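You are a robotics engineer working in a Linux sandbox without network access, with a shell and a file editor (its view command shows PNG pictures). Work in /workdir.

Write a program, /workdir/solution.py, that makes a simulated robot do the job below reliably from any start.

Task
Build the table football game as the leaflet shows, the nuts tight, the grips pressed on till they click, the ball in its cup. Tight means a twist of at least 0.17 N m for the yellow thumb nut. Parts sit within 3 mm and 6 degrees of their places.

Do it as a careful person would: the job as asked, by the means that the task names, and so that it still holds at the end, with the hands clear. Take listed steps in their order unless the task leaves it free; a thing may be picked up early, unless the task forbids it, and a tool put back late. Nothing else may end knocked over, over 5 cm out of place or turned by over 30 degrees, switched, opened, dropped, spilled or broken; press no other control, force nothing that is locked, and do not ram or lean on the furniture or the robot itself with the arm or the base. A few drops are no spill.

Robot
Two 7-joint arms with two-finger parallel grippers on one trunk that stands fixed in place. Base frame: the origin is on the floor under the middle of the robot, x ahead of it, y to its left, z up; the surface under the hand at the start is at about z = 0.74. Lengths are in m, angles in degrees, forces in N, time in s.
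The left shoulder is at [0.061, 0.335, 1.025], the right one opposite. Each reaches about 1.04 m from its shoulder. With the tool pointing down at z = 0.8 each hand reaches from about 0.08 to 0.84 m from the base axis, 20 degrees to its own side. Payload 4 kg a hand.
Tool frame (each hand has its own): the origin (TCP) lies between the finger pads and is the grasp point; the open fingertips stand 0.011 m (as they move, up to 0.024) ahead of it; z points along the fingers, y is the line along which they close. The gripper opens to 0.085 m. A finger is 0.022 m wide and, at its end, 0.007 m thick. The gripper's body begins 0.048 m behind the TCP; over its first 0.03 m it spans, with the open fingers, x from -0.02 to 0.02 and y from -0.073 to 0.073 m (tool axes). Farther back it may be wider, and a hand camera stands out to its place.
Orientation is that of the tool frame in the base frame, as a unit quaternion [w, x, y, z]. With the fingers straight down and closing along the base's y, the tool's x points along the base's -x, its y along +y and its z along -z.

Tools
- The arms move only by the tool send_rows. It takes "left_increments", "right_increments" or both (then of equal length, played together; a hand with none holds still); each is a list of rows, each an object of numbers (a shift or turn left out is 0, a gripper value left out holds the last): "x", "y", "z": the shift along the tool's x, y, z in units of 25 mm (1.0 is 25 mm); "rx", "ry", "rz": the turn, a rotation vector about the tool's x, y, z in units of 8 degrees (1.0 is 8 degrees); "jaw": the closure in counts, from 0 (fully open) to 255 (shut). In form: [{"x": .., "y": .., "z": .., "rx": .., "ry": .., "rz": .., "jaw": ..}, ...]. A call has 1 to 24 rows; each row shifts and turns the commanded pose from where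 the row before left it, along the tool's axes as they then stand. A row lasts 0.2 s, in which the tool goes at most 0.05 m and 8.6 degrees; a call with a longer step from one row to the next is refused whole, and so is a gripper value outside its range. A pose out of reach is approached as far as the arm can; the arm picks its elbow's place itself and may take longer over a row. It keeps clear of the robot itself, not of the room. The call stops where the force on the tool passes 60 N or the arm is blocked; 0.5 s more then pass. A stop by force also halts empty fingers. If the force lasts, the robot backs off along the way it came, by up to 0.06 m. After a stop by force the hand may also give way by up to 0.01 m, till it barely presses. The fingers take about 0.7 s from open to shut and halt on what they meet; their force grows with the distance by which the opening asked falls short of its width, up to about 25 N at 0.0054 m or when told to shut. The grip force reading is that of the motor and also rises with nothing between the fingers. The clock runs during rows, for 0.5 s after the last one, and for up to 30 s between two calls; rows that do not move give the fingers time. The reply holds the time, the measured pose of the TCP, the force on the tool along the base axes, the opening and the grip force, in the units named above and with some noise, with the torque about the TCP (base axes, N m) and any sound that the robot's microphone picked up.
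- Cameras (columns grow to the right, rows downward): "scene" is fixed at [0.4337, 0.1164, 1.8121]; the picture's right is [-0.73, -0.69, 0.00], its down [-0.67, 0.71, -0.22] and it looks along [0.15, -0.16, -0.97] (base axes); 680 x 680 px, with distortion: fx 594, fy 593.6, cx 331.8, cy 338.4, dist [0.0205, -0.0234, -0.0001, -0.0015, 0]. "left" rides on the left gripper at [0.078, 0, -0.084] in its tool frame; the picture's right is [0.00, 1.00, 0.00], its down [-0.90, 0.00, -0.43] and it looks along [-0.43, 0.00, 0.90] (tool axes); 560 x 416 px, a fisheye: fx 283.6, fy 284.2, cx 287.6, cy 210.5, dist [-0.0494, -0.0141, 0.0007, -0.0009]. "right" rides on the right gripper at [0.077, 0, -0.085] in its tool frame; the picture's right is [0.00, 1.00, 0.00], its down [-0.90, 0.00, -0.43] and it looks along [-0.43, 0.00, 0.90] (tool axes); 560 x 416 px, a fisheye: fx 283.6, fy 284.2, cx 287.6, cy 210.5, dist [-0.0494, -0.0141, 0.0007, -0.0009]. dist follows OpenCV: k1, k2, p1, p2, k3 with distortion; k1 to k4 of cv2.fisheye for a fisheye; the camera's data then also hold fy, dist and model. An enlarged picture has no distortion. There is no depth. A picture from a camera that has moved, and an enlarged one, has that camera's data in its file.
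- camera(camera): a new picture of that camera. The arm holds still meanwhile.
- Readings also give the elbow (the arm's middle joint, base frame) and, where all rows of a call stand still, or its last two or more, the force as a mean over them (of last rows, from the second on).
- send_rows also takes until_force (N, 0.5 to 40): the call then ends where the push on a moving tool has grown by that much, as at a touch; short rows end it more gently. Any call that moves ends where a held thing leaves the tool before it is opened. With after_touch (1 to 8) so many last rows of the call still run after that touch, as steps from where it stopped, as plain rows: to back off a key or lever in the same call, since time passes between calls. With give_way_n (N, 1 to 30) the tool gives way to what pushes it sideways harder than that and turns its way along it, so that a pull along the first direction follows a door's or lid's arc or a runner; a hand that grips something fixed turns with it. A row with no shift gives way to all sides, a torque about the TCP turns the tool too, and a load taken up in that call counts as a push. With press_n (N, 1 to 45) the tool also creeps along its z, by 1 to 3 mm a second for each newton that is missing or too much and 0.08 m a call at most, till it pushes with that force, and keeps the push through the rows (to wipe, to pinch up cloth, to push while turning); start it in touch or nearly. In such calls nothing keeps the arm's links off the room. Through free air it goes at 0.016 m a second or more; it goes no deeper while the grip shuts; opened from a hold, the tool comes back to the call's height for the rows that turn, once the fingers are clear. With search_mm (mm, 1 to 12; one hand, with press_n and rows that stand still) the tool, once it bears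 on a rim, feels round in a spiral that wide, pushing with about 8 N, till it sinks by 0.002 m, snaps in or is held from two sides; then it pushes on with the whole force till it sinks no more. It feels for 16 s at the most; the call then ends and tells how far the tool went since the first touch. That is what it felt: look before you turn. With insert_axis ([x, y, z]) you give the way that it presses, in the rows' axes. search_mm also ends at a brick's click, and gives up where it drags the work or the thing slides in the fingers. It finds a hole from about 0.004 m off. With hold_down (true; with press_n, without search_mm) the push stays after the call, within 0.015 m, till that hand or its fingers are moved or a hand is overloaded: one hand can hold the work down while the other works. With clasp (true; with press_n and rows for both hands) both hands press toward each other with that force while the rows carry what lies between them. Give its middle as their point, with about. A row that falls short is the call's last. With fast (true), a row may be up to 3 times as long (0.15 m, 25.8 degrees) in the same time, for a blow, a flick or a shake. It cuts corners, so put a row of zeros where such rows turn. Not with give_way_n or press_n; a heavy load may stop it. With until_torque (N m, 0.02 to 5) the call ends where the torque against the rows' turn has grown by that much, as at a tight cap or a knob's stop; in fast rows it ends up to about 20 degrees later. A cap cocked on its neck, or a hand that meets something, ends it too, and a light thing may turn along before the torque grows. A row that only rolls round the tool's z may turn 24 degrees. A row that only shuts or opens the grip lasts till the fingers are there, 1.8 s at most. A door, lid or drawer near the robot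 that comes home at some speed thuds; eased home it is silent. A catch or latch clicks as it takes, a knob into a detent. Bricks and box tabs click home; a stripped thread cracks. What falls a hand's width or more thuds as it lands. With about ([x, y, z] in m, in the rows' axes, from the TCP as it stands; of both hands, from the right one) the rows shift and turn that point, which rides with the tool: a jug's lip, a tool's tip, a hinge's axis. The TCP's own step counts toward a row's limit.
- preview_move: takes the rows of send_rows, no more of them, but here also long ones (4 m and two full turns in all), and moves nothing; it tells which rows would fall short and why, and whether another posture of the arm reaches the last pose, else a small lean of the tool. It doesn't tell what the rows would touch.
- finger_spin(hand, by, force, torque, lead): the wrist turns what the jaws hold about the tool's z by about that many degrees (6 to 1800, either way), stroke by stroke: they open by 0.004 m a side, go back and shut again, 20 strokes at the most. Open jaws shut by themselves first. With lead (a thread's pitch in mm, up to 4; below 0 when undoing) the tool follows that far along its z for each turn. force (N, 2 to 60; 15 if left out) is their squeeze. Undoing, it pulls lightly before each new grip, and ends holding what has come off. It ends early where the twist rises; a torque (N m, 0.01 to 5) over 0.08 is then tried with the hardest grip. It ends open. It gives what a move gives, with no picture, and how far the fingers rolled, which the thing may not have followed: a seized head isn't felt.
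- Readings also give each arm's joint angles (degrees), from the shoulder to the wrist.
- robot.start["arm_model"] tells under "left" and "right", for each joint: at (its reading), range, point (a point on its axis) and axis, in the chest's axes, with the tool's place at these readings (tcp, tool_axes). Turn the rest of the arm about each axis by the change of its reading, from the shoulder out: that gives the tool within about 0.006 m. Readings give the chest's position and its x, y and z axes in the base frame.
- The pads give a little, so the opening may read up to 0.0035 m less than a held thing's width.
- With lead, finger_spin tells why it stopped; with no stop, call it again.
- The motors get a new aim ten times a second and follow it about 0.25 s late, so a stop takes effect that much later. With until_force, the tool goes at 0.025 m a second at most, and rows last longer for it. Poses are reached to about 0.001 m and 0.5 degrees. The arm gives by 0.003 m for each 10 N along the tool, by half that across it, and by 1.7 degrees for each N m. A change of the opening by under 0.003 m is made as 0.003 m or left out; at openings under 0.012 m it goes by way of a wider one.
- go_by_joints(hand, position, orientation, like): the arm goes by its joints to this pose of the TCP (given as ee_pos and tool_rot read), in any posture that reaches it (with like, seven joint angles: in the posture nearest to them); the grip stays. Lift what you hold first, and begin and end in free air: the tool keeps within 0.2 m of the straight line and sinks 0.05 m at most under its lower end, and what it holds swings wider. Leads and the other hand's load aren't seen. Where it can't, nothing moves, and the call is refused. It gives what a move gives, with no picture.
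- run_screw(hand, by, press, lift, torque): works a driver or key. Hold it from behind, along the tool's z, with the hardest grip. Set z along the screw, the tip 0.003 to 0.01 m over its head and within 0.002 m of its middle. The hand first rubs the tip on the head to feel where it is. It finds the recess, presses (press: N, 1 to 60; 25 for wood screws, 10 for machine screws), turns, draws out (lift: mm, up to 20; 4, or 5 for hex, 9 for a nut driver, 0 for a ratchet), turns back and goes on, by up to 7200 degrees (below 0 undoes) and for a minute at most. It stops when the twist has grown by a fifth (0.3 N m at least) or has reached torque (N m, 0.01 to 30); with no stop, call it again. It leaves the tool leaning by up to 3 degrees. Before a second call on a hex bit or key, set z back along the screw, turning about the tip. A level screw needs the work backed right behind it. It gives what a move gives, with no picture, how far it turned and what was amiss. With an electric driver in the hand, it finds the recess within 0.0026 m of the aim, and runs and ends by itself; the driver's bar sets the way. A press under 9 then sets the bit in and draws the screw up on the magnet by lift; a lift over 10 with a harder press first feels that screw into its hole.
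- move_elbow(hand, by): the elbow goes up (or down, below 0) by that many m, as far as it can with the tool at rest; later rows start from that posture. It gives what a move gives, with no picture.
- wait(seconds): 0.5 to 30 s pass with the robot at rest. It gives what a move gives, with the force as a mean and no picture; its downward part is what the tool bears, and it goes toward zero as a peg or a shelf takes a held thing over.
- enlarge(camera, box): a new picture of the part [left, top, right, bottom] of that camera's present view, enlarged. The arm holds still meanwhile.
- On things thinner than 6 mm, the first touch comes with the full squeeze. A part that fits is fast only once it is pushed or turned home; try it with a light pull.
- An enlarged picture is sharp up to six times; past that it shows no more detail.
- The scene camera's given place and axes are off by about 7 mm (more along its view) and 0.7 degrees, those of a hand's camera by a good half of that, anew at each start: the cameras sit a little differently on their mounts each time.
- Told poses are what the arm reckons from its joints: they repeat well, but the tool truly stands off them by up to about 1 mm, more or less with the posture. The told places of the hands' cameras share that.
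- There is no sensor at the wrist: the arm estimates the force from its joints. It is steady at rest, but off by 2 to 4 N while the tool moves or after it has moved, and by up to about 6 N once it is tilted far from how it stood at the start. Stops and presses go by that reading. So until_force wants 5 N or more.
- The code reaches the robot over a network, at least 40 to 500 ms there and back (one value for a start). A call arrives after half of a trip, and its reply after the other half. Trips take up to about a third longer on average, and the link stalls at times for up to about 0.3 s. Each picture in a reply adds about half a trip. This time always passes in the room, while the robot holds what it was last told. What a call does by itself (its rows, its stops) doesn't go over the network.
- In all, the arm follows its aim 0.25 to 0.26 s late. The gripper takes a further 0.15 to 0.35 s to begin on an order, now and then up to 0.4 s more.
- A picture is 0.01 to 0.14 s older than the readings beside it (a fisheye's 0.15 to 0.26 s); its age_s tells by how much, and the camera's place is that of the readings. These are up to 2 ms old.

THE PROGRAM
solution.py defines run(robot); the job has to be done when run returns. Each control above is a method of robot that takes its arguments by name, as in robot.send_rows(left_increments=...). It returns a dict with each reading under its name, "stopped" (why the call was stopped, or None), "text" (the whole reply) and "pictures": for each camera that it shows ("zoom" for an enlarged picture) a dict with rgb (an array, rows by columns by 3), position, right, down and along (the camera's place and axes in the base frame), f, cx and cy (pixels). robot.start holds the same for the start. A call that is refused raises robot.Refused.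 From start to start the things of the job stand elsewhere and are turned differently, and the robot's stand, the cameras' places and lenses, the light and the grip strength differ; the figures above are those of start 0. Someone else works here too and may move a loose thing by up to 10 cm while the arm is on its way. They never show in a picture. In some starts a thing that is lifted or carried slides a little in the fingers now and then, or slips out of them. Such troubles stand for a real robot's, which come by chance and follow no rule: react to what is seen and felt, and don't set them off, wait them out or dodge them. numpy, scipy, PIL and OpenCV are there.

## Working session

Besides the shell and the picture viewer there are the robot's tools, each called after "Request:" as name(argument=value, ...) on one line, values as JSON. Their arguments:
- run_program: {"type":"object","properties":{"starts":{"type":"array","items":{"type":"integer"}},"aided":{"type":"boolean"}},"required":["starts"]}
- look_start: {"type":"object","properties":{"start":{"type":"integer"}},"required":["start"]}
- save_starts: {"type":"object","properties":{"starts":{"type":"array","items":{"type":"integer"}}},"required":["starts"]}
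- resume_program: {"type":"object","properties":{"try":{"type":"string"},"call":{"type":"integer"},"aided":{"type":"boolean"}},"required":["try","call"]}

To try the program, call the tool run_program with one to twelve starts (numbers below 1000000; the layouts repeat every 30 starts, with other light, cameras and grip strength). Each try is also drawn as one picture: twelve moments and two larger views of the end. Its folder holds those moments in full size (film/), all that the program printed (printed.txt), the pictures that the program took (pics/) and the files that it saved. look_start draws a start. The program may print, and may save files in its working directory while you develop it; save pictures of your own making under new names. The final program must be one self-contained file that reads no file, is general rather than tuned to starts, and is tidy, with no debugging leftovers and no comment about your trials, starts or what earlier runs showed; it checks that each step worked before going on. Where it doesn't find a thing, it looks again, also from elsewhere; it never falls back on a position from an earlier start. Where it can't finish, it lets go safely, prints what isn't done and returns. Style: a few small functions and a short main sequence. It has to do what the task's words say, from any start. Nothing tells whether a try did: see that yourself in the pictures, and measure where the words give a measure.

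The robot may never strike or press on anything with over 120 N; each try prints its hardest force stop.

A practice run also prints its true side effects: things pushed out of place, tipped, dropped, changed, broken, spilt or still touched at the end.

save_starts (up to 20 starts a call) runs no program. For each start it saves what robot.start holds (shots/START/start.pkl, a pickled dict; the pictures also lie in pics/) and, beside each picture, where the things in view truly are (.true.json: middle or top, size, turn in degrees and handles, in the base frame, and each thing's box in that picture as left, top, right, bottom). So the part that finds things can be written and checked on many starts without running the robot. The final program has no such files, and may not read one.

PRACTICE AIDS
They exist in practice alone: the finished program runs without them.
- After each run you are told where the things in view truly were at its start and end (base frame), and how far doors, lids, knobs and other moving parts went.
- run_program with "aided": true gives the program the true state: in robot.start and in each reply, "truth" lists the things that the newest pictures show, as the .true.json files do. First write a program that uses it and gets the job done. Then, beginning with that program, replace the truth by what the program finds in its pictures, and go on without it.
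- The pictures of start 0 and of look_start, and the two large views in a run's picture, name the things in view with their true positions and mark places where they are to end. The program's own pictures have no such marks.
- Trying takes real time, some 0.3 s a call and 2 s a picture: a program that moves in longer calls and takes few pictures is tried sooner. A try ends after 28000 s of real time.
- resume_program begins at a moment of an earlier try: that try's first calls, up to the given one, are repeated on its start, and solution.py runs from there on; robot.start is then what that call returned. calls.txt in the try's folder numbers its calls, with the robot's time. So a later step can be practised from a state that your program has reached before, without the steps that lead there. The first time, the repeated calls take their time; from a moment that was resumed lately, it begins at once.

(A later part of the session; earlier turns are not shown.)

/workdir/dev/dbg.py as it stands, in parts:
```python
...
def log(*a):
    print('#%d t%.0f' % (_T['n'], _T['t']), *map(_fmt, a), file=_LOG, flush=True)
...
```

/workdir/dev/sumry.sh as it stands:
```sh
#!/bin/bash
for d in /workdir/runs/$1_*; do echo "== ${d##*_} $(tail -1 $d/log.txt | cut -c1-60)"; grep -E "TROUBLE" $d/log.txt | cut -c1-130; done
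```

Request:
run_program(starts=[174,175,176,177,178,179,180,181,182,183,184,185])

```text
start 174: the program ran to its end; ended at 2334 s after 841 calls; force stops 0; side effects: none; picture: runs/040_start174/film.png
truly, at the start (base frame, m): football cabinet middle [0.718, 0.061, 0.784], turned 93.0 degrees; red defence rod middle [0.663, 0.334, 0.783], turned -90.0 degrees; blue attack rod middle [0.686, 0.294, 0.783], turned 90.0 degrees; red attack rod middle [0.663, 0.426, 0.783], turned -90.0 degrees; blue defence rod middle [0.686, 0.386, 0.783], turned 90.0 degrees; red goal middle [0.644, -0.214, 0.766], turned 13.0 degrees; red score bar middle [0.464, -0.13, 0.757], turned 146.0 degrees; top rail middle [0.47, 0.099, 0.746], turned 95.0 degrees; blue goal middle [0.816, -0.395, 0.766], turned 172.0 degrees; blue score bar middle [0.552, -0.174, 0.757], turned 172.0 degrees; top rail middle [0.549, 0.12, 0.746], turned -82.0 degrees; small ball middle [0.573, 0.36, 0.795], turned -90.0 degrees; red rod grip middle [0.779, -0.254, 0.749], turned -82.0 degrees; blue rod grip middle [0.643, -0.286, 0.749], turned 95.0 degrees; red rod grip middle [0.491, -0.243, 0.749], turned -73.0 degrees; blue rod grip middle [0.524, -0.367, 0.749], turned 67.0 degrees
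truly, at the end (base frame, m): football cabinet middle [0.526, -0.056, 0.784], turned 90.0 degrees; red defence rod middle [0.523, -0.155, 0.786], turned 90.0 degrees; blue attack rod middle [0.5, -0.089, 0.786], turned -90.0 degrees; red attack rod middle [0.525, -0.023, 0.786], turned 90.0 degrees; blue defence rod middle [0.501, 0.043, 0.786], turned -90.0 degrees; red goal middle [0.511, -0.213, 0.778], turned -90.0 degrees; red score bar middle [0.511, -0.201, 0.821], turned 90.0 degrees; top rail middle [0.425, -0.055, 0.81], turned 90.0 degrees; blue goal middle [0.511, 0.101, 0.778], turned 90.0 degrees; blue score bar middle [0.512, 0.091, 0.821], turned 90.0 degrees; top rail middle [0.597, -0.056, 0.81], turned -90.0 degrees; small ball middle [0.62, -0.055, 0.795], turned -90.0 degrees; red rod grip middle [0.649, -0.155, 0.798], turned 90.0 degrees; blue rod grip middle [0.374, 0.043, 0.798], turned -90.0 degrees; red rod grip middle [0.652, -0.022, 0.798], turned 90.0 degrees; blue rod grip middle [0.373, -0.089, 0.798], turned -90.0 degrees
blue goal: no way down to the blue goal (the hand fell short)

start 175: the program ran to its end; ended at 2244 s after 755 calls; force stops 0; side effects: none; picture: runs/040_start175/film.png
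truly, at the start (base frame, m): football cabinet middle [0.701, -0.001, 0.784], turned -77.0 degrees; red defence rod middle [0.663, 0.284, 0.783], turned -90.0 degrees; blue attack rod middle [0.686, 0.244, 0.783], turned 90.0 degrees; red attack rod middle [0.663, 0.376, 0.783], turned -90.0 degrees; blue defence rod middle [0.686, 0.336, 0.783], turned 90.0 degrees; red goal middle [0.712, -0.272, 0.766], turned -158.0 degrees; red score bar middle [0.495, -0.242, 0.757], turned -176.0 degrees; top rail middle [0.473, 0.04, 0.746], turned -87.0 degrees; blue goal middle [0.884, -0.255, 0.766], turned 95.0 degrees; blue score bar middle [0.534, -0.429, 0.757], turned 95.0 degrees; top rail middle [0.518, 0.01, 0.746], turned -89.0 degrees; small ball middle [0.573, 0.31, 0.795], turned -90.0 degrees; red rod grip middle [0.714, -0.346, 0.749], turned -88.0 degrees; blue rod grip middle [0.63, -0.365, 0.749], turned 76.0 degrees; red rod grip middle [0.554, -0.359, 0.749], turned -106.0 degrees; blue rod grip middle [0.477, -0.37, 0.749], turned 79.0 degrees
truly, at the end (base frame, m): football cabinet middle [0.498, -0.058, 0.784], turned -91.0 degrees; red defence rod middle [0.504, 0.041, 0.786], turned -91.0 degrees; blue attack rod middle [0.527, -0.025, 0.786], turned 89.0 degrees; red attack rod middle [0.5, -0.091, 0.786], turned -91.0 degrees; blue defence rod middle [0.523, -0.157, 0.786], turned 89.0 degrees; red goal middle [0.516, 0.099, 0.778], turned 89.0 degrees; red score bar middle [0.516, 0.088, 0.821], turned 89.0 degrees; top rail middle [0.427, -0.056, 0.81], turned -91.0 degrees; blue goal middle [0.51, -0.215, 0.778], turned -91.0 degrees; blue score bar middle [0.51, -0.204, 0.821], turned 89.0 degrees; top rail middle [0.599, -0.06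, 0.81], turned -91.0 degrees; small ball middle [0.406, -0.056, 0.795], turned -91.0 degrees; red rod grip middle [0.373, -0.088, 0.798], turned -91.0 degrees; blue rod grip middle [0.649, -0.159, 0.798], turned 89.0 degrees; red rod grip middle [0.377, 0.043, 0.798], turned -91.0 degrees; blue rod grip middle [0.653, -0.028, 0.798], turned 89.0 degrees

start 176: the program ran to its end; ended at 2783 s after 877 calls; force stops 0; side effects: none; picture: runs/040_start176/film.png
truly, at the start (base frame, m): football cabinet middle [0.734, 0.005, 0.784], turned -97.0 degrees; red defence rod middle [0.664, 0.284, 0.783], turned -90.0 degrees; blue attack rod middle [0.686, 0.244, 0.783], turned 90.0 degrees; red attack rod middle [0.664, 0.376, 0.783], turned -90.0 degrees; blue defence rod middle [0.686, 0.336, 0.783], turned 90.0 degrees; red goal middle [0.53, -0.542, 0.766], turned 146.0 degrees; red score bar middle [0.428, -0.314, 0.757], turned -177.0 degrees; top rail middle [0.565, 0.059, 0.746], turned -89.0 degrees; blue goal middle [0.779, -0.282, 0.766], turned -83.0 degrees; blue score bar middle [0.652, -0.264, 0.757], turned -47.0 degrees; top rail middle [0.521, -0.057, 0.746], turned 91.0 degrees; small ball middle [0.573, 0.31, 0.795], turned -90.0 degrees; red rod grip middle [0.779, -0.348, 0.749], turned -118.0 degrees; blue rod grip middle [0.636, -0.382, 0.749], turned 91.0 degrees; red rod grip middle [0.537, -0.288, 0.749], turned -66.0 degrees; blue rod grip middle [0.511, -0.353, 0.749], turned 88.0 degrees
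truly, at the end (base frame, m): football cabinet middle [0.498, -0.057, 0.784], turned -91.0 degrees; red defence rod middle [0.502, 0.042, 0.786], turned -90.0 degrees; blue attack rod middle [0.525, -0.024, 0.786], turned 89.0 degrees; red attack rod middle [0.502, -0.09, 0.786], turned -90.0 degrees; blue defence rod middle [0.524, -0.156, 0.786], turned 90.0 degrees; red goal middle [0.515, 0.101, 0.778], turned 89.0 degrees; red score bar middle [0.515, 0.09, 0.821], turned 89.0 degrees; top rail middle [0.598, -0.059, 0.81], turned -91.0 degrees; blue goal middle [0.511, -0.214, 0.778], turned -91.0 degrees; blue score bar middle [0.512, -0.203, 0.821], turned -90.0 degrees; top rail middle [0.427, -0.056, 0.81], turned 89.0 degrees; small ball middle [0.405, -0.057, 0.795], turned -90.0 degrees; red rod grip middle [0.375, -0.089, 0.798], turned -90.0 degrees; blue rod grip middle [0.651, -0.157, 0.798], turned 90.0 degrees; red rod grip middle [0.376, 0.043, 0.798], turned -90.0 degrees; blue rod grip middle [0.652, -0.026, 0.798], turned 89.0 degrees
red goal: the red goal slipped out of the fingers
blue goal: the blue goal slipped out of the fingers

start 177: the program ran to its end; ended at 2175 s after 765 calls; force stops 0; side effects: none; picture: runs/040_start177/film.png
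truly, at the start (base frame, m): football cabinet middle [0.673, 0.062, 0.784], turned -93.0 degrees; red defence rod middle [0.663, 0.334, 0.783], turned -90.0 degrees; blue attack rod middle [0.686, 0.294, 0.783], turned 90.0 degrees; red attack rod middle [0.663, 0.426, 0.783], turned -90.0 degrees; blue defence rod middle [0.686, 0.386, 0.783], turned 90.0 degrees; red goal middle [0.617, -0.232, 0.766], turned -87.0 degrees; red score bar middle [0.565, -0.403, 0.757], turned -34.0 degrees; top rail middle [0.447, 0.155, 0.746], turned -90.0 degrees; blue goal middle [0.69, -0.378, 0.766], turned 42.0 degrees; blue score bar middle [0.619, -0.172, 0.757], turned 79.0 degrees; top rail middle [0.518, 0.065, 0.746], turned -88.0 degrees; small ball middle [0.573, 0.36, 0.795], turned -90.0 degrees; red rod grip middle [0.73, -0.284, 0.749], turned -85.0 degrees; blue rod grip middle [0.656, -0.285, 0.749], turned 96.0 degrees; red rod grip middle [0.476, -0.173, 0.749], turned -88.0 degrees; blue rod grip middle [0.472, -0.221, 0.749], turned 84.0 degrees
truly, at the end (base frame, m): football cabinet middle [0.497, -0.056, 0.784], turned -91.0 degrees; red defence rod middle [0.502, 0.043, 0.786], turned -91.0 degrees; blue attack rod middle [0.524, -0.024, 0.786], turned 89.0 degrees; red attack rod middle [0.501, -0.089, 0.786], turned -90.0 degrees; blue defence rod middle [0.525, -0.154, 0.786], turned 90.0 degrees; red goal middle [0.514, 0.101, 0.778], turned 90.0 degrees; red score bar middle [0.514, 0.09, 0.821], turned -91.0 degrees; top rail middle [0.426, -0.056, 0.81], turned -91.0 degrees; blue goal middle [0.511, -0.213, 0.778], turned -91.0 degrees; blue score bar middle [0.51, -0.202, 0.821], turned 89.0 degrees; top rail middle [0.598, -0.056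, 0.81], turned -90.0 degrees; small ball middle [0.405, -0.055, 0.795], turned -90.0 degrees; red rod grip middle [0.374, -0.089, 0.798], turned -90.0 degrees; blue rod grip middle [0.651, -0.025, 0.798], turned 89.0 degrees; red rod grip middle [0.375, 0.044, 0.798], turned -91.0 degrees; blue rod grip middle [0.651, -0.156, 0.798], turned 90.0 degrees

start 178: the program ran to its end; ended at 2135 s after 757 calls; force stops 0; side effects: none; picture: runs/040_start178/film.png
truly, at the start (base frame, m): football cabinet middle [0.73, 0.047, 0.784], turned -69.0 degrees; red defence rod middle [0.663, 0.334, 0.783], turned -90.0 degrees; blue attack rod middle [0.686, 0.294, 0.783], turned 90.0 degrees; red attack rod middle [0.663, 0.426, 0.783], turned -90.0 degrees; blue defence rod middle [0.686, 0.386, 0.783], turned 90.0 degrees; red goal middle [0.541, -0.223, 0.766], turned -5.0 degrees; red score bar middle [0.477, -0.179, 0.757], turned -6.0 degrees; top rail middle [0.459, 0.049, 0.746], turned -90.0 degrees; blue goal middle [0.58, -0.469, 0.766], turned -3.0 degrees; blue score bar middle [0.507, -0.393, 0.757], turned 100.0 degrees; top rail middle [0.531, 0.107, 0.746], turned -92.0 degrees; small ball middle [0.573, 0.36, 0.795], turned -90.0 degrees; red rod grip middle [0.737, -0.228, 0.749], turned -100.0 degrees; blue rod grip middle [0.741, -0.337, 0.749], turned 91.0 degrees; red rod grip middle [0.652, -0.258, 0.749], turned -95.0 degrees; blue rod grip middle [0.498, -0.32, 0.749], turned 67.0 degrees
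truly, at the end (base frame, m): football cabinet middle [0.496, -0.059, 0.784], turned -90.0 degrees; red defence rod middle [0.499, 0.04, 0.786], turned -90.0 degrees; blue attack rod middle [0.524, -0.026, 0.786], turned 90.0 degrees; red attack rod middle [0.5, -0.092, 0.786], turned -90.0 degrees; blue defence rod middle [0.524, -0.158, 0.786], turned 90.0 degrees; red goal middle [0.512, 0.098, 0.778], turned 90.0 degrees; red score bar middle [0.511, 0.087, 0.821], turned -90.0 degrees; top rail middle [0.425, -0.06, 0.81], turned -90.0 degrees; blue goal middle [0.51, -0.217, 0.778], turned -91.0 degrees; blue score bar middle [0.511, -0.205, 0.821], turned 90.0 degrees; top rail middle [0.597, -0.06, 0.81], turned -91.0 degrees; small ball middle [0.404, -0.059, 0.795], turned -91.0 degrees; red rod grip middle [0.373, -0.093, 0.798], turned -90.0 degrees; blue rod grip middle [0.651, -0.158, 0.798], turned 90.0 degrees; red rod grip middle [0.373, 0.04, 0.798], turned -90.0 degrees; blue rod grip middle [0.651, -0.027, 0.798], turned 90.0 degrees

start 179: the program ran to its end; ended at 1061 s after 404 calls; force stops 0; side effects: tf goal0 on the floor; picture: runs/040_start179/film.png
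truly, at the start (base frame, m): football cabinet middle [0.726, 0.027, 0.784], turned -88.0 degrees; red defence rod middle [0.663, 0.284, 0.783], turned -90.0 degrees; blue attack rod middle [0.686, 0.244, 0.783], turned 90.0 degrees; red attack rod middle [0.663, 0.376, 0.783], turned -90.0 degrees; blue defence rod middle [0.686, 0.336, 0.783], turned 90.0 degrees; red goal middle [0.577, -0.242, 0.766], turned 12.0 degrees; red score bar middle [0.49, -0.189, 0.757], turned -5.0 degrees; top rail middle [0.44, -0.028, 0.746], turned -90.0 degrees; blue goal middle [0.759, -0.415, 0.766], turned 57.0 degrees; blue score bar middle [0.687, -0.524, 0.757], turned 120.0 degrees; top rail middle [0.543, 0.069, 0.746], turned -106.0 degrees; small ball middle [0.573, 0.31, 0.795], turned -90.0 degrees; red rod grip middle [0.715, -0.222, 0.749], turned -66.0 degrees; blue rod grip middle [0.733, -0.329, 0.749], turned 82.0 degrees; red rod grip middle [0.605, -0.401, 0.749], turned -85.0 degrees; blue rod grip middle [0.59, -0.337, 0.749], turned 94.0 degrees
truly, at the end (base frame, m): football cabinet middle [0.498, -0.057, 0.784], turned -90.0 degrees; red defence rod middle [0.663, 0.284, 0.783], turned -90.0 degrees; blue attack rod middle [0.686, 0.244, 0.783], turned 90.0 degrees; red attack rod middle [0.663, 0.376, 0.783], turned -90.0 degrees; blue defence rod middle [0.686, 0.336, 0.783], turned 90.0 degrees; red goal middle [-0.461, -0.29, 0.021], turned -177.0 degrees; red score bar middle [0.462, -0.353, 0.757], turned -5.0 degrees; top rail middle [0.649, 0.464, 0.746], turned 15.0 degrees; blue goal middle [0.759, -0.415, 0.766], turned 57.0 degrees; blue score bar middle [0.687, -0.524, 0.757], turned 120.0 degrees; top rail middle [0.45, 0.336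, 0.746], turned -90.0 degrees; small ball middle [0.573, 0.31, 0.795], turned -90.0 degrees; red rod grip middle [0.718, -0.253, 0.749], turned -66.0 degrees; blue rod grip middle [0.733, -0.329, 0.749], turned 82.0 degrees; red rod grip middle [0.605, -0.401, 0.749], turned -85.0 degrees; blue rod grip middle [0.59, -0.337, 0.749], turned 94.0 degrees
red goal: the red goal slipped out of the fingers
red goal: the red goal isn't found
red goal: the red goal isn't found
red goal: the red goal isn't found
red goal: the red goal isn't found
red goal: the red goal isn't found
red goal: the red goal isn't found
red goal: the red goal isn't found

start 180: the program ran to its end; ended at 2375 s after 799 calls; force stops 0; side effects: none; picture: runs/040_start180/film.png
truly, at the start (base frame, m): football cabinet middle [0.683, -0.043, 0.784], turned -88.0 degrees; red defence rod middle [0.663, 0.234, 0.783], turned -90.0 degrees; blue attack rod middle [0.686, 0.194, 0.783], turned 90.0 degrees; red attack rod middle [0.663, 0.326, 0.783], turned -90.0 degrees; blue defence rod middle [0.686, 0.286, 0.783], turned 90.0 degrees; red goal middle [0.89, -0.215, 0.766], turned 156.0 degrees; red score bar middle [0.501, -0.505, 0.757], turned -135.0 degrees; top rail middle [0.464, -0.017, 0.746], turned 95.0 degrees; blue goal middle [0.548, -0.305, 0.766], turned 161.0 degrees; blue score bar middle [0.464, -0.246, 0.757], turned -31.0 degrees; top rail middle [0.533, -0.057, 0.746], turned -92.0 degrees; small ball middle [0.573, 0.26, 0.795], turned -90.0 degrees; red rod grip middle [0.788, -0.298, 0.749], turned -80.0 degrees; blue rod grip middle [0.712, -0.348, 0.749], turned 60.0 degrees; red rod grip middle [0.622, -0.45, 0.749], turned -70.0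 degrees; blue rod grip middle [0.529, -0.41, 0.749], turned 81.0 degrees
truly, at the end (base frame, m): football cabinet middle [0.498, -0.057, 0.784], turned -91.0 degrees; red defence rod middle [0.503, 0.041, 0.786], turned -91.0 degrees; blue attack rod middle [0.526, -0.025, 0.786], turned 89.0 degrees; red attack rod middle [0.499, -0.09, 0.786], turned -91.0 degrees; blue defence rod middle [0.522, -0.157, 0.786], turned 89.0 degrees; red goal middle [0.516, 0.1, 0.778], turned 89.0 degrees; red score bar middle [0.516, 0.088, 0.821], turned -91.0 degrees; top rail middle [0.426, -0.056, 0.81], turned 88.0 degrees; blue goal middle [0.509, -0.215, 0.778], turned -91.0 degrees; blue score bar middle [0.508, -0.204, 0.821], turned -91.0 degrees; top rail middle [0.598, -0.06, 0.81], turned -91.0 degrees; small ball middle [0.405, -0.055, 0.795], turned -92.0 degrees; red rod grip middle [0.372, -0.088, 0.798], turned -91.0 degrees; blue rod grip middle [0.649, -0.16, 0.798], turned 88.0 degrees; red rod grip middle [0.376, 0.044, 0.798], turned -91.0 degrees; blue rod grip middle [0.652, -0.028, 0.798], turned 89.0 degrees
top rail: no way down to the top rail (stopped in row 2 (left hand): the force on the tool changed by as much as was asked)

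start 181: the program ran to its end; ended at 2388 s after 772 calls; force stops 0; side effects: none; picture: runs/040_start181/film.png
truly, at the start (base frame, m): football cabinet middle [0.728, 0.076, 0.784], turned -100.0 degrees; red defence rod middle [0.663, 0.334, 0.783], turned -90.0 degrees; blue attack rod middle [0.686, 0.294, 0.783], turned 90.0 degrees; red attack rod middle [0.663, 0.426, 0.783], turned -90.0 degrees; blue defence rod middle [0.686, 0.386, 0.783], turned 90.0 degrees; red goal middle [0.901, -0.2, 0.766], turned -154.0 degrees; red score bar middle [0.516, -0.206, 0.757], turned 28.0 degrees; top rail middle [0.467, 0.06, 0.746], turned -90.0 degrees; blue goal middle [0.642, -0.462, 0.766], turned -104.0 degrees; blue score bar middle [0.555, -0.065, 0.757], turned -178.0 degrees; top rail middle [0.431, 0.071, 0.746], turned -91.0 degrees; small ball middle [0.573, 0.36, 0.795], turned -90.0 degrees; red rod grip middle [0.787, -0.248, 0.749], turned -99.0 degrees; blue rod grip middle [0.684, -0.26, 0.749], turned 109.0 degrees; red rod grip middle [0.674, -0.342, 0.749], turned -81.0 degrees; blue rod grip middle [0.527, -0.332, 0.749], turned 74.0 degrees
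truly, at the end (base frame, m): football cabinet middle [0.499, -0.053, 0.784], turned -90.0 degrees; red defence rod middle [0.503, 0.046, 0.786], turned -90.0 degrees; blue attack rod middle [0.526, -0.02, 0.786], turned 89.0 degrees; red attack rod middle [0.501, -0.086, 0.786], turned -90.0 degrees; blue defence rod middle [0.524, -0.152, 0.786], turned 90.0 degrees; red goal middle [0.515, 0.104, 0.778], turned 90.0 degrees; red score bar middle [0.514, 0.092, 0.821], turned -90.0 degrees; top rail middle [0.428, -0.053, 0.81], turned -90.0 degrees; blue goal middle [0.513, -0.21, 0.778], turned -90.0 degrees; blue score bar middle [0.513, -0.2, 0.821], turned 90.0 degrees; top rail middle [0.6, -0.054, 0.81], turned -90.0 degrees; small ball middle [0.406, -0.052, 0.795], turned -90.0 degrees; red rod grip middle [0.375, -0.085, 0.798], turned -90.0 degrees; blue rod grip middle [0.651, -0.152, 0.798], turned 90.0 degrees; red rod grip middle [0.376, 0.046, 0.798], turned -90.0 degrees; blue rod grip middle [0.652, -0.022, 0.798], turned 89.0 degrees

start 182: the program ran to its end; ended at 2684 s after 1005 calls; force stops 0; side effects: none; picture: runs/040_start182/film.png
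truly, at the start (base frame, m): football cabinet middle [0.694, 0.065, 0.784], turned -87.0 degrees; red defence rod middle [0.664, 0.334, 0.783], turned -90.0 degrees; blue attack rod middle [0.686, 0.294, 0.783], turned 90.0 degrees; red attack rod middle [0.664, 0.426, 0.783], turned -90.0 degrees; blue defence rod middle [0.686, 0.386, 0.783], turned 90.0 degrees; red goal middle [0.724, -0.375, 0.766], turned 36.0 degrees; red score bar middle [0.476, -0.192, 0.757], turned 175.0 degrees; top rail middle [0.464, 0.061, 0.746], turned -90.0 degrees; blue goal middle [0.575, -0.393, 0.766], turned -127.0 degrees; blue score bar middle [0.552, -0.202, 0.757], turned -25.0 degrees; top rail middle [0.526, 0.084, 0.746], turned -98.0 degrees; small ball middle [0.573, 0.36, 0.795], turned -90.0 degrees; red rod grip middle [0.721, -0.295, 0.749], turned -90.0 degrees; blue rod grip middle [0.65, -0.187, 0.749], turned 91.0 degrees; red rod grip middle [0.598, -0.302, 0.749], turned -104.0 degrees; blue rod grip middle [0.496, -0.305, 0.749], turned 121.0 degrees
truly, at the end (base frame, m): football cabinet middle [0.497, -0.06, 0.784], turned -90.0 degrees; red defence rod middle [0.495, 0.039, 0.786], turned -91.0 degrees; blue attack rod middle [0.522, -0.027, 0.786], turned 90.0 degrees; red attack rod middle [0.495, -0.093, 0.786], turned -91.0 degrees; blue defence rod middle [0.522, -0.159, 0.786], turned 90.0 degrees; red goal middle [0.512, 0.098, 0.778], turned 90.0 degrees; red score bar middle [0.512, 0.086, 0.821], turned 90.0 degrees; top rail middle [0.425, -0.06, 0.81], turned -90.0 degrees; blue goal middle [0.51, -0.217, 0.778], turned -90.0 degrees; blue score bar middle [0.51, -0.207, 0.821], turned -90.0 degrees; top rail middle [0.597, -0.061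, 0.81], turned 90.0 degrees; small ball middle [0.402, -0.06, 0.795], turned -91.0 degrees; red rod grip middle [0.368, -0.092, 0.798], turned -91.0 degrees; blue rod grip middle [0.648, -0.027, 0.798], turned 90.0 degrees; red rod grip middle [0.369, 0.041, 0.798], turned -91.0 degrees; blue rod grip middle [0.649, -0.159, 0.798], turned 90.0 degrees
red goal: the red goal slipped out of the fingers
blue goal: the blue goal slipped out of the fingers

start 183: the program ran to its end; ended at 2335 s after 831 calls; force stops 0; side effects: none; picture: runs/040_start183/film.png
truly, at the start (base frame, m): football cabinet middle [0.683, 0.045, 0.784], turned -92.0 degrees; red defence rod middle [0.663, 0.334, 0.783], turned -90.0 degrees; blue attack rod middle [0.686, 0.294, 0.783], turned 90.0 degrees; red attack rod middle [0.663, 0.426, 0.783], turned -90.0 degrees; blue defence rod middle [0.686, 0.386, 0.783], turned 90.0 degrees; red goal middle [0.696, -0.204, 0.766], turned 0.0 degrees; red score bar middle [0.498, -0.176, 0.757], turned -7.0 degrees; top rail middle [0.465, 0.091, 0.746], turned -89.0 degrees; blue goal middle [0.662, -0.405, 0.766], turned -134.0 degrees; blue score bar middle [0.54, -0.19, 0.757], turned 0.0 degrees; top rail middle [0.516, 0.133, 0.746], turned -83.0 degrees; small ball middle [0.573, 0.36, 0.795], turned -90.0 degrees; red rod grip middle [0.762, -0.257, 0.749], turned -62.0 degrees; blue rod grip middle [0.629, -0.325, 0.749], turned 108.0 degrees; red rod grip middle [0.549, -0.334, 0.749], turned -91.0 degrees; blue rod grip middle [0.48, -0.33, 0.749], turned 120.0 degrees
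truly, at the end (base frame, m): football cabinet middle [0.497, -0.055, 0.784], turned -90.0 degrees; red defence rod middle [0.503, 0.043, 0.786], turned -90.0 degrees; blue attack rod middle [0.527, -0.022, 0.786], turned 89.0 degrees; red attack rod middle [0.5, -0.088, 0.786], turned -90.0 degrees; blue defence rod middle [0.526, -0.154, 0.786], turned 90.0 degrees; red goal middle [0.513, 0.102, 0.778], turned 90.0 degrees; red score bar middle [0.514, 0.091, 0.821], turned -90.0 degrees; top rail middle [0.426, -0.054, 0.81], turned -90.0 degrees; blue goal middle [0.511, -0.213, 0.778], turned -90.0 degrees; blue score bar middle [0.511, -0.201, 0.821], turned -90.0 degrees; top rail middle [0.598, -0.056, 0.81], turned -90.0 degrees; small ball middle [0.405, -0.054, 0.795], turned -91.0 degrees; red rod grip middle [0.374, -0.088, 0.798], turned -90.0 degrees; blue rod grip middle [0.652, -0.155, 0.798], turned 90.0 degrees; red rod grip middle [0.376, 0.045, 0.798], turned -90.0 degrees; blue rod grip middle [0.653, -0.024, 0.798], turned 89.0 degrees
red goal: the top rail slipped out of the fingers

start 184: the program ran to its end; ended at 2312 s after 853 calls; force stops 0; side effects: none; picture: runs/040_start184/film.png
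truly, at the start (base frame, m): football cabinet middle [0.658, 0.185, 0.784], turned -90.0 degrees; red defence rod middle [0.664, 0.434, 0.783], turned -90.0 degrees; blue attack rod middle [0.686, 0.394, 0.783], turned 90.0 degrees; red attack rod middle [0.664, 0.526, 0.783], turned -90.0 degrees; blue defence rod middle [0.686, 0.486, 0.783], turned 90.0 degrees; red goal middle [0.814, -0.207, 0.766], turned -88.0 degrees; red score bar middle [0.481, -0.282, 0.757], turned -74.0 degrees; top rail middle [0.458, 0.177, 0.746], turned 91.0 degrees; blue goal middle [0.643, -0.399, 0.766], turned 15.0 degrees; blue score bar middle [0.632, -0.11, 0.757], turned 30.0 degrees; top rail middle [0.502, 0.188, 0.746], turned -93.0 degrees; small ball middle [0.573, 0.46, 0.795], turned -90.0 degrees; red rod grip middle [0.764, -0.073, 0.749], turned -100.0 degrees; blue rod grip middle [0.661, -0.205, 0.749], turned 113.0 degrees; red rod grip middle [0.588, -0.214, 0.749], turned -76.0 degrees; blue rod grip middle [0.514, -0.195, 0.749], turned 65.0 degrees
truly, at the end (base frame, m): football cabinet middle [0.496, -0.056, 0.784], turned -90.0 degrees; red defence rod middle [0.501, 0.042, 0.786], turned -90.0 degrees; blue attack rod middle [0.523, -0.023, 0.786], turned 89.0 degrees; red attack rod middle [0.499, -0.089, 0.786], turned -90.0 degrees; blue defence rod middle [0.523, -0.156, 0.786], turned 90.0 degrees; red goal middle [0.512, 0.101, 0.778], turned 89.0 degrees; red score bar middle [0.512, 0.089, 0.821], turned -90.0 degrees; top rail middle [0.425, -0.057, 0.81], turned -90.0 degrees; blue goal middle [0.51, -0.214, 0.778], turned -90.0 degrees; blue score bar middle [0.511, -0.202, 0.821], turned -90.0 degrees; top rail middle [0.597, -0.056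, 0.81], turned -90.0 degrees; small ball middle [0.403, -0.056, 0.795], turned -90.0 degrees; red rod grip middle [0.373, -0.089, 0.798], turned -90.0 degrees; blue rod grip middle [0.65, -0.156, 0.798], turned 90.0 degrees; red rod grip middle [0.374, 0.043, 0.798], turned -90.0 degrees; blue rod grip middle [0.65, -0.025, 0.798], turned 89.0 degrees

start 185: the program ran to its end; ended at 2530 s after 778 calls; force stops 0; side effects: none; picture: runs/040_start185/film.png
truly, at the start (base frame, m): football cabinet middle [0.71, 0.066, 0.784], turned -89.0 degrees; red defence rod middle [0.663, 0.334, 0.783], turned -90.0 degrees; blue attack rod middle [0.686, 0.294, 0.783], turned 90.0 degrees; red attack rod middle [0.663, 0.426, 0.783], turned -90.0 degrees; blue defence rod middle [0.686, 0.386, 0.783], turned 90.0 degrees; red goal middle [0.651, -0.177, 0.766], turned 123.0 degrees; red score bar middle [0.551, -0.468, 0.757], turned -74.0 degrees; top rail middle [0.479, 0.033, 0.746], turned -90.0 degrees; blue goal middle [0.84, -0.167, 0.766], turned 92.0 degrees; blue score bar middle [0.585, -0.248, 0.757], turned 86.0 degrees; top rail middle [0.561, 0.063, 0.746], turned -89.0 degrees; small ball middle [0.573, 0.36, 0.795], turned -90.0 degrees; red rod grip middle [0.797, -0.232, 0.749], turned -75.0 degrees; blue rod grip middle [0.742, -0.296, 0.749], turned 112.0 degrees; red rod grip middle [0.671, -0.31, 0.749], turned -69.0 degrees; blue rod grip middle [0.464, -0.314, 0.749], turned 62.0 degrees
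truly, at the end (base frame, m): football cabinet middle [0.496, -0.056, 0.784], turned -90.0 degrees; red defence rod middle [0.5, 0.043, 0.786], turned -90.0 degrees; blue attack rod middle [0.524, -0.023, 0.786], turned 90.0 degrees; red attack rod middle [0.499, -0.089, 0.786], turned -91.0 degrees; blue defence rod middle [0.522, -0.155, 0.786], turned 90.0 degrees; red goal middle [0.512, 0.102, 0.778], turned 90.0 degrees; red score bar middle [0.511, 0.09, 0.821], turned -90.0 degrees; top rail middle [0.425, -0.054, 0.81], turned -90.0 degrees; blue goal middle [0.509, -0.213, 0.778], turned -90.0 degrees; blue score bar middle [0.509, -0.201, 0.821], turned 89.0 degrees; top rail middle [0.597, -0.055, 0.81], turned -90.0 degrees; small ball middle [0.403, -0.054, 0.795], turned -84.0 degrees; red rod grip middle [0.373, 0.044, 0.798], turned -90.0 degrees; blue rod grip middle [0.65, -0.024, 0.798], turned 90.0 degrees; red rod grip middle [0.373, -0.087, 0.798], turned -91.0 degrees; blue rod grip middle [0.649, -0.155, 0.798], turned 90.0 degrees
blue goal: the fingers missed the blue goal
```

```bash
cd /workdir; dev/sumry.sh 040; grep -n -B14 -m1 TROUBLE runs/040_start179/log.txt | cut -c1-260; grep -A3 -m1 TROUBLE runs/040_start179/log.txt | cut -c1-200
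```

```text
== start174 #841 t2334 DONE
#245 t567 TROUBLE no way down to the blue goal (the hand fell short)
== start175 #755 t2244 DONE
== start176 #877 t2783 DONE
#197 t512 TROUBLE the red goal slipped out of the fingers
#314 t817 TROUBLE the blue goal slipped out of the fingers
== start177 #765 t2175 DONE
== start178 #757 t2135 DONE
== start179 #404 t1061 TROUBLE the red goal isn't found
#57 t147 TROUBLE the red goal slipped out of the fingers
#228 t589 TROUBLE the red goal isn't found
#260 t647 TROUBLE the red goal isn't found
#286 t726 TROUBLE the red goal isn't found
#318 t814 TROUBLE the red goal isn't found
#344 t892 TROUBLE the red goal isn't found
#374 t976 TROUBLE the red goal isn't found
#404 t1061 TROUBLE the red goal isn't found
== start180 #799 t2375 DONE
#328 t697 TROUBLE no way down to the top rail (stopped in row 2 (left hand): the force on the tool changed by as much as was asked
== start181 #772 t2388 DONE
== start182 #1005 t2684 DONE
#207 t480 TROUBLE the red goal slipped out of the fingers
#299 t657 TROUBLE the blue goal slipped out of the fingers
== start183 #831 t2335 DONE
#128 t334 TROUBLE the top rail slipped out of the fingers
== start184 #853 t2312 DONE
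== start185 #778 t2529 DONE
#216 t601 TROUBLE the fingers missed the blue goal
12-#45 t92 locate red grip (0.7064,[605.8 -400.7 749.2 y-174.8]) (0.6996,[606.2 -400.7 749.2 y5.3]) (0.003502,[483.8 -163.1 749.2 y94.1]) tilted (0,None)
13-#45 t92 locate blue grip (0.8399,[733.4 -329.7 749.2 y-8.6]) (0.828,[732.4 -329.5 749.2 y171.5]) (0.8202,[591.1 -337.5 749.2 y3.5]) tilted (0,None)
14-#45 t92 locate blue grip (0.8202,[591.1 -337.5 749.2 y3.5]) (0.8165,[590.8 -337.6 749.2 y-176.4]) (0.00593,[657.4 -549.0 749.2 y33.7]) tilted (0,None)
15-#45 t92 locate thumb nut (0.7271,[852.2 -269.4 740.0 y29.8]) (0.7271,[852.2 -269.4 740.0 y-150.2]) (0.6861,[640.5 -247.6 740.0 y14.5]) tilted (0,None)
16-#45 t92 locate thumb nut (0.6861,[640.5 -247.6 740.0 y14.5]) (0.6861,[640.5 -247.6 740.0 y-165.5]) (0.5692,[518.6 -407.0 740.0 y15.1]) tilted (0,None)
17-#45 t92 locate thumb nut (0.5692,[518.6 -407.0 740.0 y15.1]) (0.5692,[518.6 -407.0 740.0 y-164.9]) (0.5282,[498.0 -489.1 740.0 y60.1]) tilted (0,None)
18-#45 t92 locate thumb nut (0.5282,[498.0 -489.1 740.0 y60.1]) (0.5282,[498.0 -489.1 740.0 y-119.9]) (0,None) tilted (0,None)
19-#45 t92 STATE survey
20-#45 t92 route red goal right 0.04649 74 [566.4 -244.7 768.9 y11.0] [466.7 -332.2 768.9 y11.0] True
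21-#51 t133 inspect red goal 0.6412 0.1585 [577.1 -242.8 740.0 y11.5] (0.0006713,0.4959)
22-#54 t141 grasp red goal 0.0742 74
23-#56 t144 hold red goal 0.9059 0.8914 0.9926 [-0.42  0.37 -0.  ] [ 0.23 -0.13 -0.7 ] -0.533  [0. 0. 0.]
24-#57 t147 STOPPED stopped in row 14 (right hand): the held thing left the tool; the commanded pose is now the measured one
25-#57 t147 SOUND heard: thud, thud
26:#57 t147 TROUBLE the red goal slipped out of the fingers
#57 t147 TROUBLE the red goal slipped out of the fingers
#58 t148 SOUND heard: thud
#80 t184 review cabinet 0.5556
#80 t184 review rack 0.502
```

```bash
cd /workdir; grep -E "seated red .* rod|rod backed|squeeze|SOUND|hold red grip|feel|STATE 1[1-3]" runs/040_start182/log.txt | awk '/STATE 11/{f=1} f||/seated/' | cut -c1-190 | head -34
```

```text
#426 t968 seated red defence rod 0.5865 [ 0.19 -0.32  0.01] [-0.83 -0.04  0.22]
#477 t1046 seated red attack rod 0.4727 [-0.96  0.19 -0.01] [-3.08  0.07  0.18]
#690 t2138 STATE 11
#698 t2154 hold red grip 0.786 0.9799 0.9818 [0.63 0.07 0.  ] [0.48 0.06 0.45] -0.1898  [ 0.    0.69 -0.  ]
#703 t2162 hold red grip 0.9482 0.9487 0.9402 [-0.    0.01 -0.  ] [0.03 0.01 0.06] -0.2278  [ 0.08  0.7  -0.  ]
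#709 t2178 rod backed l [631.7 -83.7 810.8 y-0.1 s24.9] off [-0.  -0.1 -0.2] F [2.6 0.4 0. ] T [-0.04, 0.51, 0.18] o 0 34.4 J [ 19  61 -19  59  -8  51 -22] None
#710 t2181 feel 0 -1.899 [ 1.9  -0.14  0.08] [-6.2 -2.5  3.3] [631.7 -83.7 810.8 y-0.1 s24.9]
#711 t2182 squeeze right [365.5 -90.6 816.2 y0.3 s0.3] [-8.4 -1.8  2.9]
#712 t2183 squeeze left [633.8 -82.4 812.0 y0.4 s25.2] [ 9.1  0.7 -0.3]
#713 t2184 squeeze right [366.0 -90.9 816.1 y0.3 s0.4] [-12.6  -1.8   3.9]
#714 t2186 squeeze left [634.1 -82.3 813.2 y0.6 s25.5] [13.2 -0.2 -0.5]
#715 t2187 squeeze right [366.0 -91.0 816.1 y0.5 s0.7] [-17.1  -1.5   5.5]
#716 t2188 squeeze left [633.8 -82.0 814.2 y0.8 s25.6] [19.1 -2.9 -1.7]
#717 t2189 SOUND heard: snap
#717 t2189 squeeze right [366.7 -91.0 816.4 y0.5 s0.8] [-21.3  -3.7   7.5]
#728 t2204 STATE 12
#738 t2225 hold red grip 0.7591 0.9491 0.9484 [0.73 0.1  0.  ] [0.72 0.1  0.14] -0.2284  [ 0.08  0.7  -0.  ]
#743 t2233 hold red grip 0.947 0.9477 0.9559 [ 0.03  0.07 -0.  ] [ 0.19  0.07 -0.19] -0.2432  [ 0.16  0.71 -0.  ]
#749 t2248 rod backed l [631.9 47.0 811.1 y0.4 s25.0] off [ 0.2 -0.  -0. ] F [ 2.4 -0.2 -0.2] T [0.09, 0.41, 0.01] o 0 34.6 J [  6  55 -19  73 -12  47  -8] None
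#750 t2251 feel 0 -2.558 [ 2.56  0.14 -0.  ] [-6.1 -2.6  2.6] [631.9 47.0 811.1 y0.4 s25.0]
#751 t2252 squeeze right [365.9 41.3 816.1 y0.5 s0.3] [-9.2 -3.3  2.6]
#752 t2254 squeeze left [633.1 48.1 811.7 y0.6 s25.0] [ 9.4 -1.1 -0.4]
#753 t2255 squeeze right [365.8 41.1 815.7 y0.6 s0.6] [-12.4  -3.2   3.4]
#754 t2256 squeeze left [633.4 48.5 813.1 y0.8 s25.2] [13.7 -1.8 -0.4]
#755 t2257 squeeze right [365.3 41.1 815.8 y0.7 s0.9] [-15.2  -3.8   4.6]
#756 t2258 squeeze left [633.5 48.6 814.2 y0.9 s25.3] [16.9 -2.2 -0.6]
#757 t2260 SOUND heard: snap
#757 t2260 squeeze right [366.3 40.9 815.8 y0.6 s0.8] [-21.3  -4.2   6.3]
#768 t2274 STATE 13
#791 t2322 rod backed l [386.6 -149.8 811.6 y0.4 s25.0] off [0.2 0.2 0.2] F [3.4 0.8 0.1] T [-0.12, 0.56, -0.25] o 0 33.7 J [ 32  45 -23  99  -1  20 -46] None
#792 t2324 feel 0 13.07 [13.07 -0.03 -0.57] [-2.3 -0.2  2.1] [386.6 -149.8 811.6 y0.4 s25.0]
#795 t2330 feel 1 10.87 [10.87  0.57  0.53] [-3.6 -1.1  3.7] [386.4 -149.8 811.3 y0.4 s25.2]
#798 t2335 feel 2 10.97 [10.97 -0.63 -0.57] [-2.4 -2.4  0.6] [386.7 -149.7 810.9 y0.4 s25.0]
#801 t2340 feel 3 9.78 [9.77 1.77 1.43] [-2.2 -1.5  2.4] [387.0 -149.4 811.2 y0.4 s25.0]
```

```bash
cd /workdir; grep -E "cabinet|feel|STATE 1[1-8]|SOUND|TROUB|STOPPED" runs/040_start182/log.txt | awk '/STATE 11/{f=1} f' | cut -c1-150 | awk '!/feel/ || /feel (0|5|10|15|20|25) /' | head -40; python3 - <<'E'
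import re
L=open('/workdir/runs/040_start179/drift.txt').read().split('\n')
print([l for l in L if l.split(' ')[0] in ('56','59','60','61')])
E
sed -n 54,62p runs/040_start179/calls.txt
```

```text
#690 t2138 STATE 11
#702 t2162 cabinet 0.7362 [508.6 -57.2 740.0 y-89.8] [-0.95 -0.44 -0.  ] 0.1451
#710 t2181 feel 0 -1.899 [ 1.9  -0.14  0.08] [-6.2 -2.5  3.3] [631.7 -83.7 810.8 y-0.1 s24.9]
#717 t2189 SOUND heard: snap
#728 t2204 STATE 12
#742 t2233 cabinet 0.7378 [508.7 -57.3 740.0 y-89.9] [ 0.09  0.08 -0.  ] -0.0476
#750 t2251 feel 0 -2.558 [ 2.56  0.14 -0.  ] [-6.1 -2.6  2.6] [631.9 47.0 811.1 y0.4 s25.0]
#757 t2260 SOUND heard: snap
#768 t2274 STATE 13
#782 t2304 cabinet 0.7413 [508.8 -57.5 740.0 y-89.7] [ 0.22  0.08 -0.  ] 0.1228
#792 t2324 feel 0 13.07 [13.07 -0.03 -0.57] [-2.3 -0.2  2.1] [386.6 -149.8 811.6 y0.4 s25.0]
#807 t2351 feel 5 11.37 [11.37 -0.43  1.23] [-2.8 -1.8  2.1] [387.1 -149.6 811.3 y0.4 s25.0]
#822 t2378 feel 10 13.66 [13.67 -2.93  1.53] [-3.  -3.3  0.6] [387.3 -148.7 811.0 y0.2 s25.1]
#837 t2406 feel 15 -3.241 [-3.23 -2.73 -0.77] [-2.7 -0.6  1.8] [387.2 -149.4 811.0 y0.5 s25.2]
#846 t2417 SOUND heard: snap
#857 t2433 STATE 14
#871 t2462 cabinet 0.7549 [508.7 -57.7 740.0 y-89.8] [ 0.16 -0.07 -0.  ] -0.06243
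#878 t2478 feel 0 12.29 [12.3  -0.51  1.16] [-1.7  0.   0.7] [386.0 -19.8 811.6 y0.1 s25.0]
#893 t2499 SOUND heard: snap
#904 t2515 STATE 15
#917 t2544 cabinet 0.7153 [508.6 -57.6 740.0 y-89.8] [-0.09 -0.05 -0.  ] 0.004875
#921 t2549 feel 0 13.91 [ 0.03  0.27 13.91] [-3.2 -2.   3.3] 
#931 t2561 cabinet 0.6949 [508.7 -58.0 740.0 y-89.8] [ 0.38  0.06 -0.  ] -0.03629
#931 t2561 STATE 16
#945 t2588 cabinet 0.7099 [508.5 -57.5 740.0 y-89.8] [-0.52 -0.17 -0.  ] 0.0501
#951 t2596 feel 0 14.07 [ 0.05  0.05 14.07] [-2.9 -2.7  2.1] 
#961 t2611 feel 5 13.97 [-2.25 -0.95 13.97] [-3.1 -1.5  3.1] 
#971 t2626 feel 10 14.07 [-0.55 -1.85 14.07] [-3.2 -2.2  3.2] 
#979 t2635 cabinet 0.7172 [508.6 -57.5 740.0 y-89.8] [ 0.02  0.03 -0.  ] -0.006469
#979 t2635 STATE 17
#995 t2668 cabinet 0.6992 [512.2 -60.4 740.0 y-90.3] [2.9 3.6 0. ] -0.5459
#998 t2674 feel 0 0.07278 [ 0.04 -0.04  0.07] [1.4 0.  2.4] 
#1004 t2679 cabinet 0.7006 [511.7 -60.2 740.0 y-90.3] [-0.14 -0.43  0.  ] -0.003633
#1004 t2679 STATE 18
['56 r 1 [-0.33 -0.03  0.28] [ 0.05  0.1  -0.09] [565.5 -244.8 828.3 y11.5 s0.4]']
54 140.8 s send_rows
55 143.8 s send_rows
56 143.9 s enlarge
57 147.4 s send_rows
58 148.2 s send_rows
59 149.6 s send_rows
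60 152.7 s send_rows
61 155.5 s send_rows
62 157.7 s send_rows
```

```bash
cd /workdir/dev; cat > q21.py <<'E'
import re,glob
for d in sorted(glob.glob('/workdir/runs/0[34]*_*')):
    if d.split('/')[-1][:3] not in ('030','035','040'): continue
    L=open(d+'/log.txt').read().split('\n');cur=None;best={};out=[]
    for l in L:
        m=re.match(r'#(\d+) t\d+ hold (.*?) [\d.]+ ',l)
        if m: cur=m.group(2)
        m=re.match(r'#\d+ t\d+ feel (\d+) (\S+)',l)
        if m:
            if m.group(1)=='0': out.append([cur,0])
            out[-1][1]=int(m.group(1))
    print(d[-8:],' '.join(f'{n.split()[-1]}{k}' for n,k in out if k>=4))
E
python3 q21.py
```

```text
start120 
start121 
start122 
start123 goal8 nut5
start125 
start127 bar10
start128 
start129 
start131 
start132 grip8
start134 
start135 nut5
start150 
start151 grip10 grip5
start152 
start153 
start154 
start155 
start156 nut7 grip7
start157 goal7 goal4
start158 
start159 
start160 
start161 nut5
start174 goal4
start175 
start176 
start177 goal4
start178 
start179 
start180 
start181 
start182 goal15 nut4 grip15 bar11
start183 goal8
start184 bar11
start185 
```

```bash
cd /workdir; grep -E "calibrate|drag|TROUBLE" runs/040_start182/log.txt | cut -c1-200; python3 - <<'E'
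import re,glob,numpy as np
for d in sorted(glob.glob('/workdir/runs/040_*')+glob.glob('/workdir/runs/035_*')):
    side={l.split()[0]:l.split()[1] for l in open(d+'/drift.txt')}
    T=open(d+'/log.txt').read();i=T.find('STATE 1\n');j=T.find('STATE 2\n')
    C=[(side.get(n),float(x),float(y)) for n,x,y in re.findall(r'#(\d+) t\d+ cabinet \S+ \[(\S+) (\S+) ',T)]
    if len(C)<10: continue
    sw=[(np.array(b[1:])-a[1:])*(1 if a[0]=='l' else -1) for a,b in zip(C[2:],C[3:]) if a[0]!=b[0]]
    print(d[-8:],'right-left',np.round(sw,1).tolist(),[s for s in re.findall(r'calibrate (\w)\w+ (\S+)',T)][-2:])
E
```

```text
#22 t50 calibrate right 0.89 [707.0 68.2 740.0 y-86.5] [0.6 -0.2 -5.2 y0.6 s0.3]
#43 t87 calibrate left 0.8947 [709.8 66.1 740.0 y-86.7] [-2.9 -5.1 -5.4 y0.4 s0.6]
#152 t356 drag 0.4417 right [65.0 -86.0 62.3 y-180.0] [709.8 66.1 740.0 y-86.7] [510.0 -58.0 740.0 y-90.0]
#183 t432 calibrate left 0.8539 [513.4 -59.7 740.0 y-90.0] [-2.9 -4.5 -5.1 y0.3 s0.6]
#196 t458 calibrate right 0.8589 [510.9 -57.8 740.0 y-89.6] [1.5 -0.6 -4.4 y0.2 s0.2]
#207 t480 TROUBLE the red goal slipped out of the fingers
#299 t657 TROUBLE the blue goal slipped out of the fingers
start150 right-left [[-1.0, -0.9], [-1.1, -0.5], [-1.1, -0.4]] [('l', '0.8592'), ('r', '0.867')]
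start151 right-left [[-0.1, 0.5], [0.5, 0.1], [-0.0, 0.6]] [('l', '0.8482'), ('r', '0.8304')]
start152 right-left [[0.4, 0.1], [0.6, -0.1], [0.2, -0.1]] [('l', '0.8447'), ('r', '0.8428')]
start153 right-left [[-1.5, 0.1], [-1.7, -0.5], [-1.9, 0.1]] [('l', '0.8429'), ('r', '0.8558')]
start154 right-left [[-1.2, 0.3], [-1.4, -0.1]] [('l', '0.8595'), ('r', '0.8886')]
start156 right-left [[0.7, 1.4], [0.9, 1.3], [0.7, 1.7]] [('l', '0.8373'), ('r', '0.8352')]
start157 right-left [[-0.3, 1.0], [-0.4, 0.1]] [('l', '0.846'), ('r', '0.8639')]
start158 right-left [[-0.6, 1.4], [-0.2, 0.7], [-1.0, 1.2]] [('l', '0.8639'), ('r', '0.8878')]
start159 right-left [[-0.0, -0.1], [0.1, -0.1], [-0.1, 0.3]] [('l', '0.8472'), ('r', '0.8689')]
start160 right-left [[-0.8, -0.4], [-0.5, -0.3], [-0.5, -0.3]] [('l', '0.8528'), ('r', '0.8731')]
start161 right-left [[-1.7, 1.8], [-1.4, 1.0], [-1.5, 2.0]] [('l', '0.8531'), ('r', '0.8605')]
start174 right-left [[1.4, -0.7], [0.9, -0.7], [0.6, -0.7]] [('l', '0.8686'), ('r', '0.8774')]
start175 right-left [[-0.3, -0.0], [-0.3, -0.6], [-0.3, 0.3]] [('l', '0.8418'), ('r', '0.8712')]
start176 right-left [[0.3, 0.8], [1.1, 0.5], [0.8, 0.6]] [('l', '0.8666'), ('r', '0.8701')]
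start177 right-left [[1.3, -0.3], [1.2, -0.3], [0.9, -0.3]] [('l', '0.8635'), ('r', '0.8551')]
start178 right-left [[0.3, 0.2], [0.5, -0.6], [-0.0, -0.0]] [('l', '0.8626'), ('r', '0.8665')]
start180 right-left [[0.1, -1.1], [0.0, -1.6], [-0.7, -0.8]] [('l', '0.8754'), ('r', '0.8679')]
start181 right-left [[-0.3, 0.2], [-0.4, -0.1], [-0.3, -0.0]] [('l', '0.8689'), ('r', '0.8597')]
start182 right-left [[-2.7, 2.2], [-3.6, 2.4], [-3.6, 2.9]] [('l', '0.8539'), ('r', '0.8589')]
start183 right-left [[1.1, 0.2], [1.3, -0.2], [0.7, 0.8]] [('l', '0.8616'), ('r', '0.8542')]
start184 right-left [[1.2, -1.3], [1.1, -0.8], [1.3, -1.5]] [('l', '0.8377'), ('r', '0.8262')]
start185 right-left [[-0.5, -1.6], [-0.5, -2.2], [-0.2, -1.7]] [('l', '0.8455'), ('r', '0.8667')]
```

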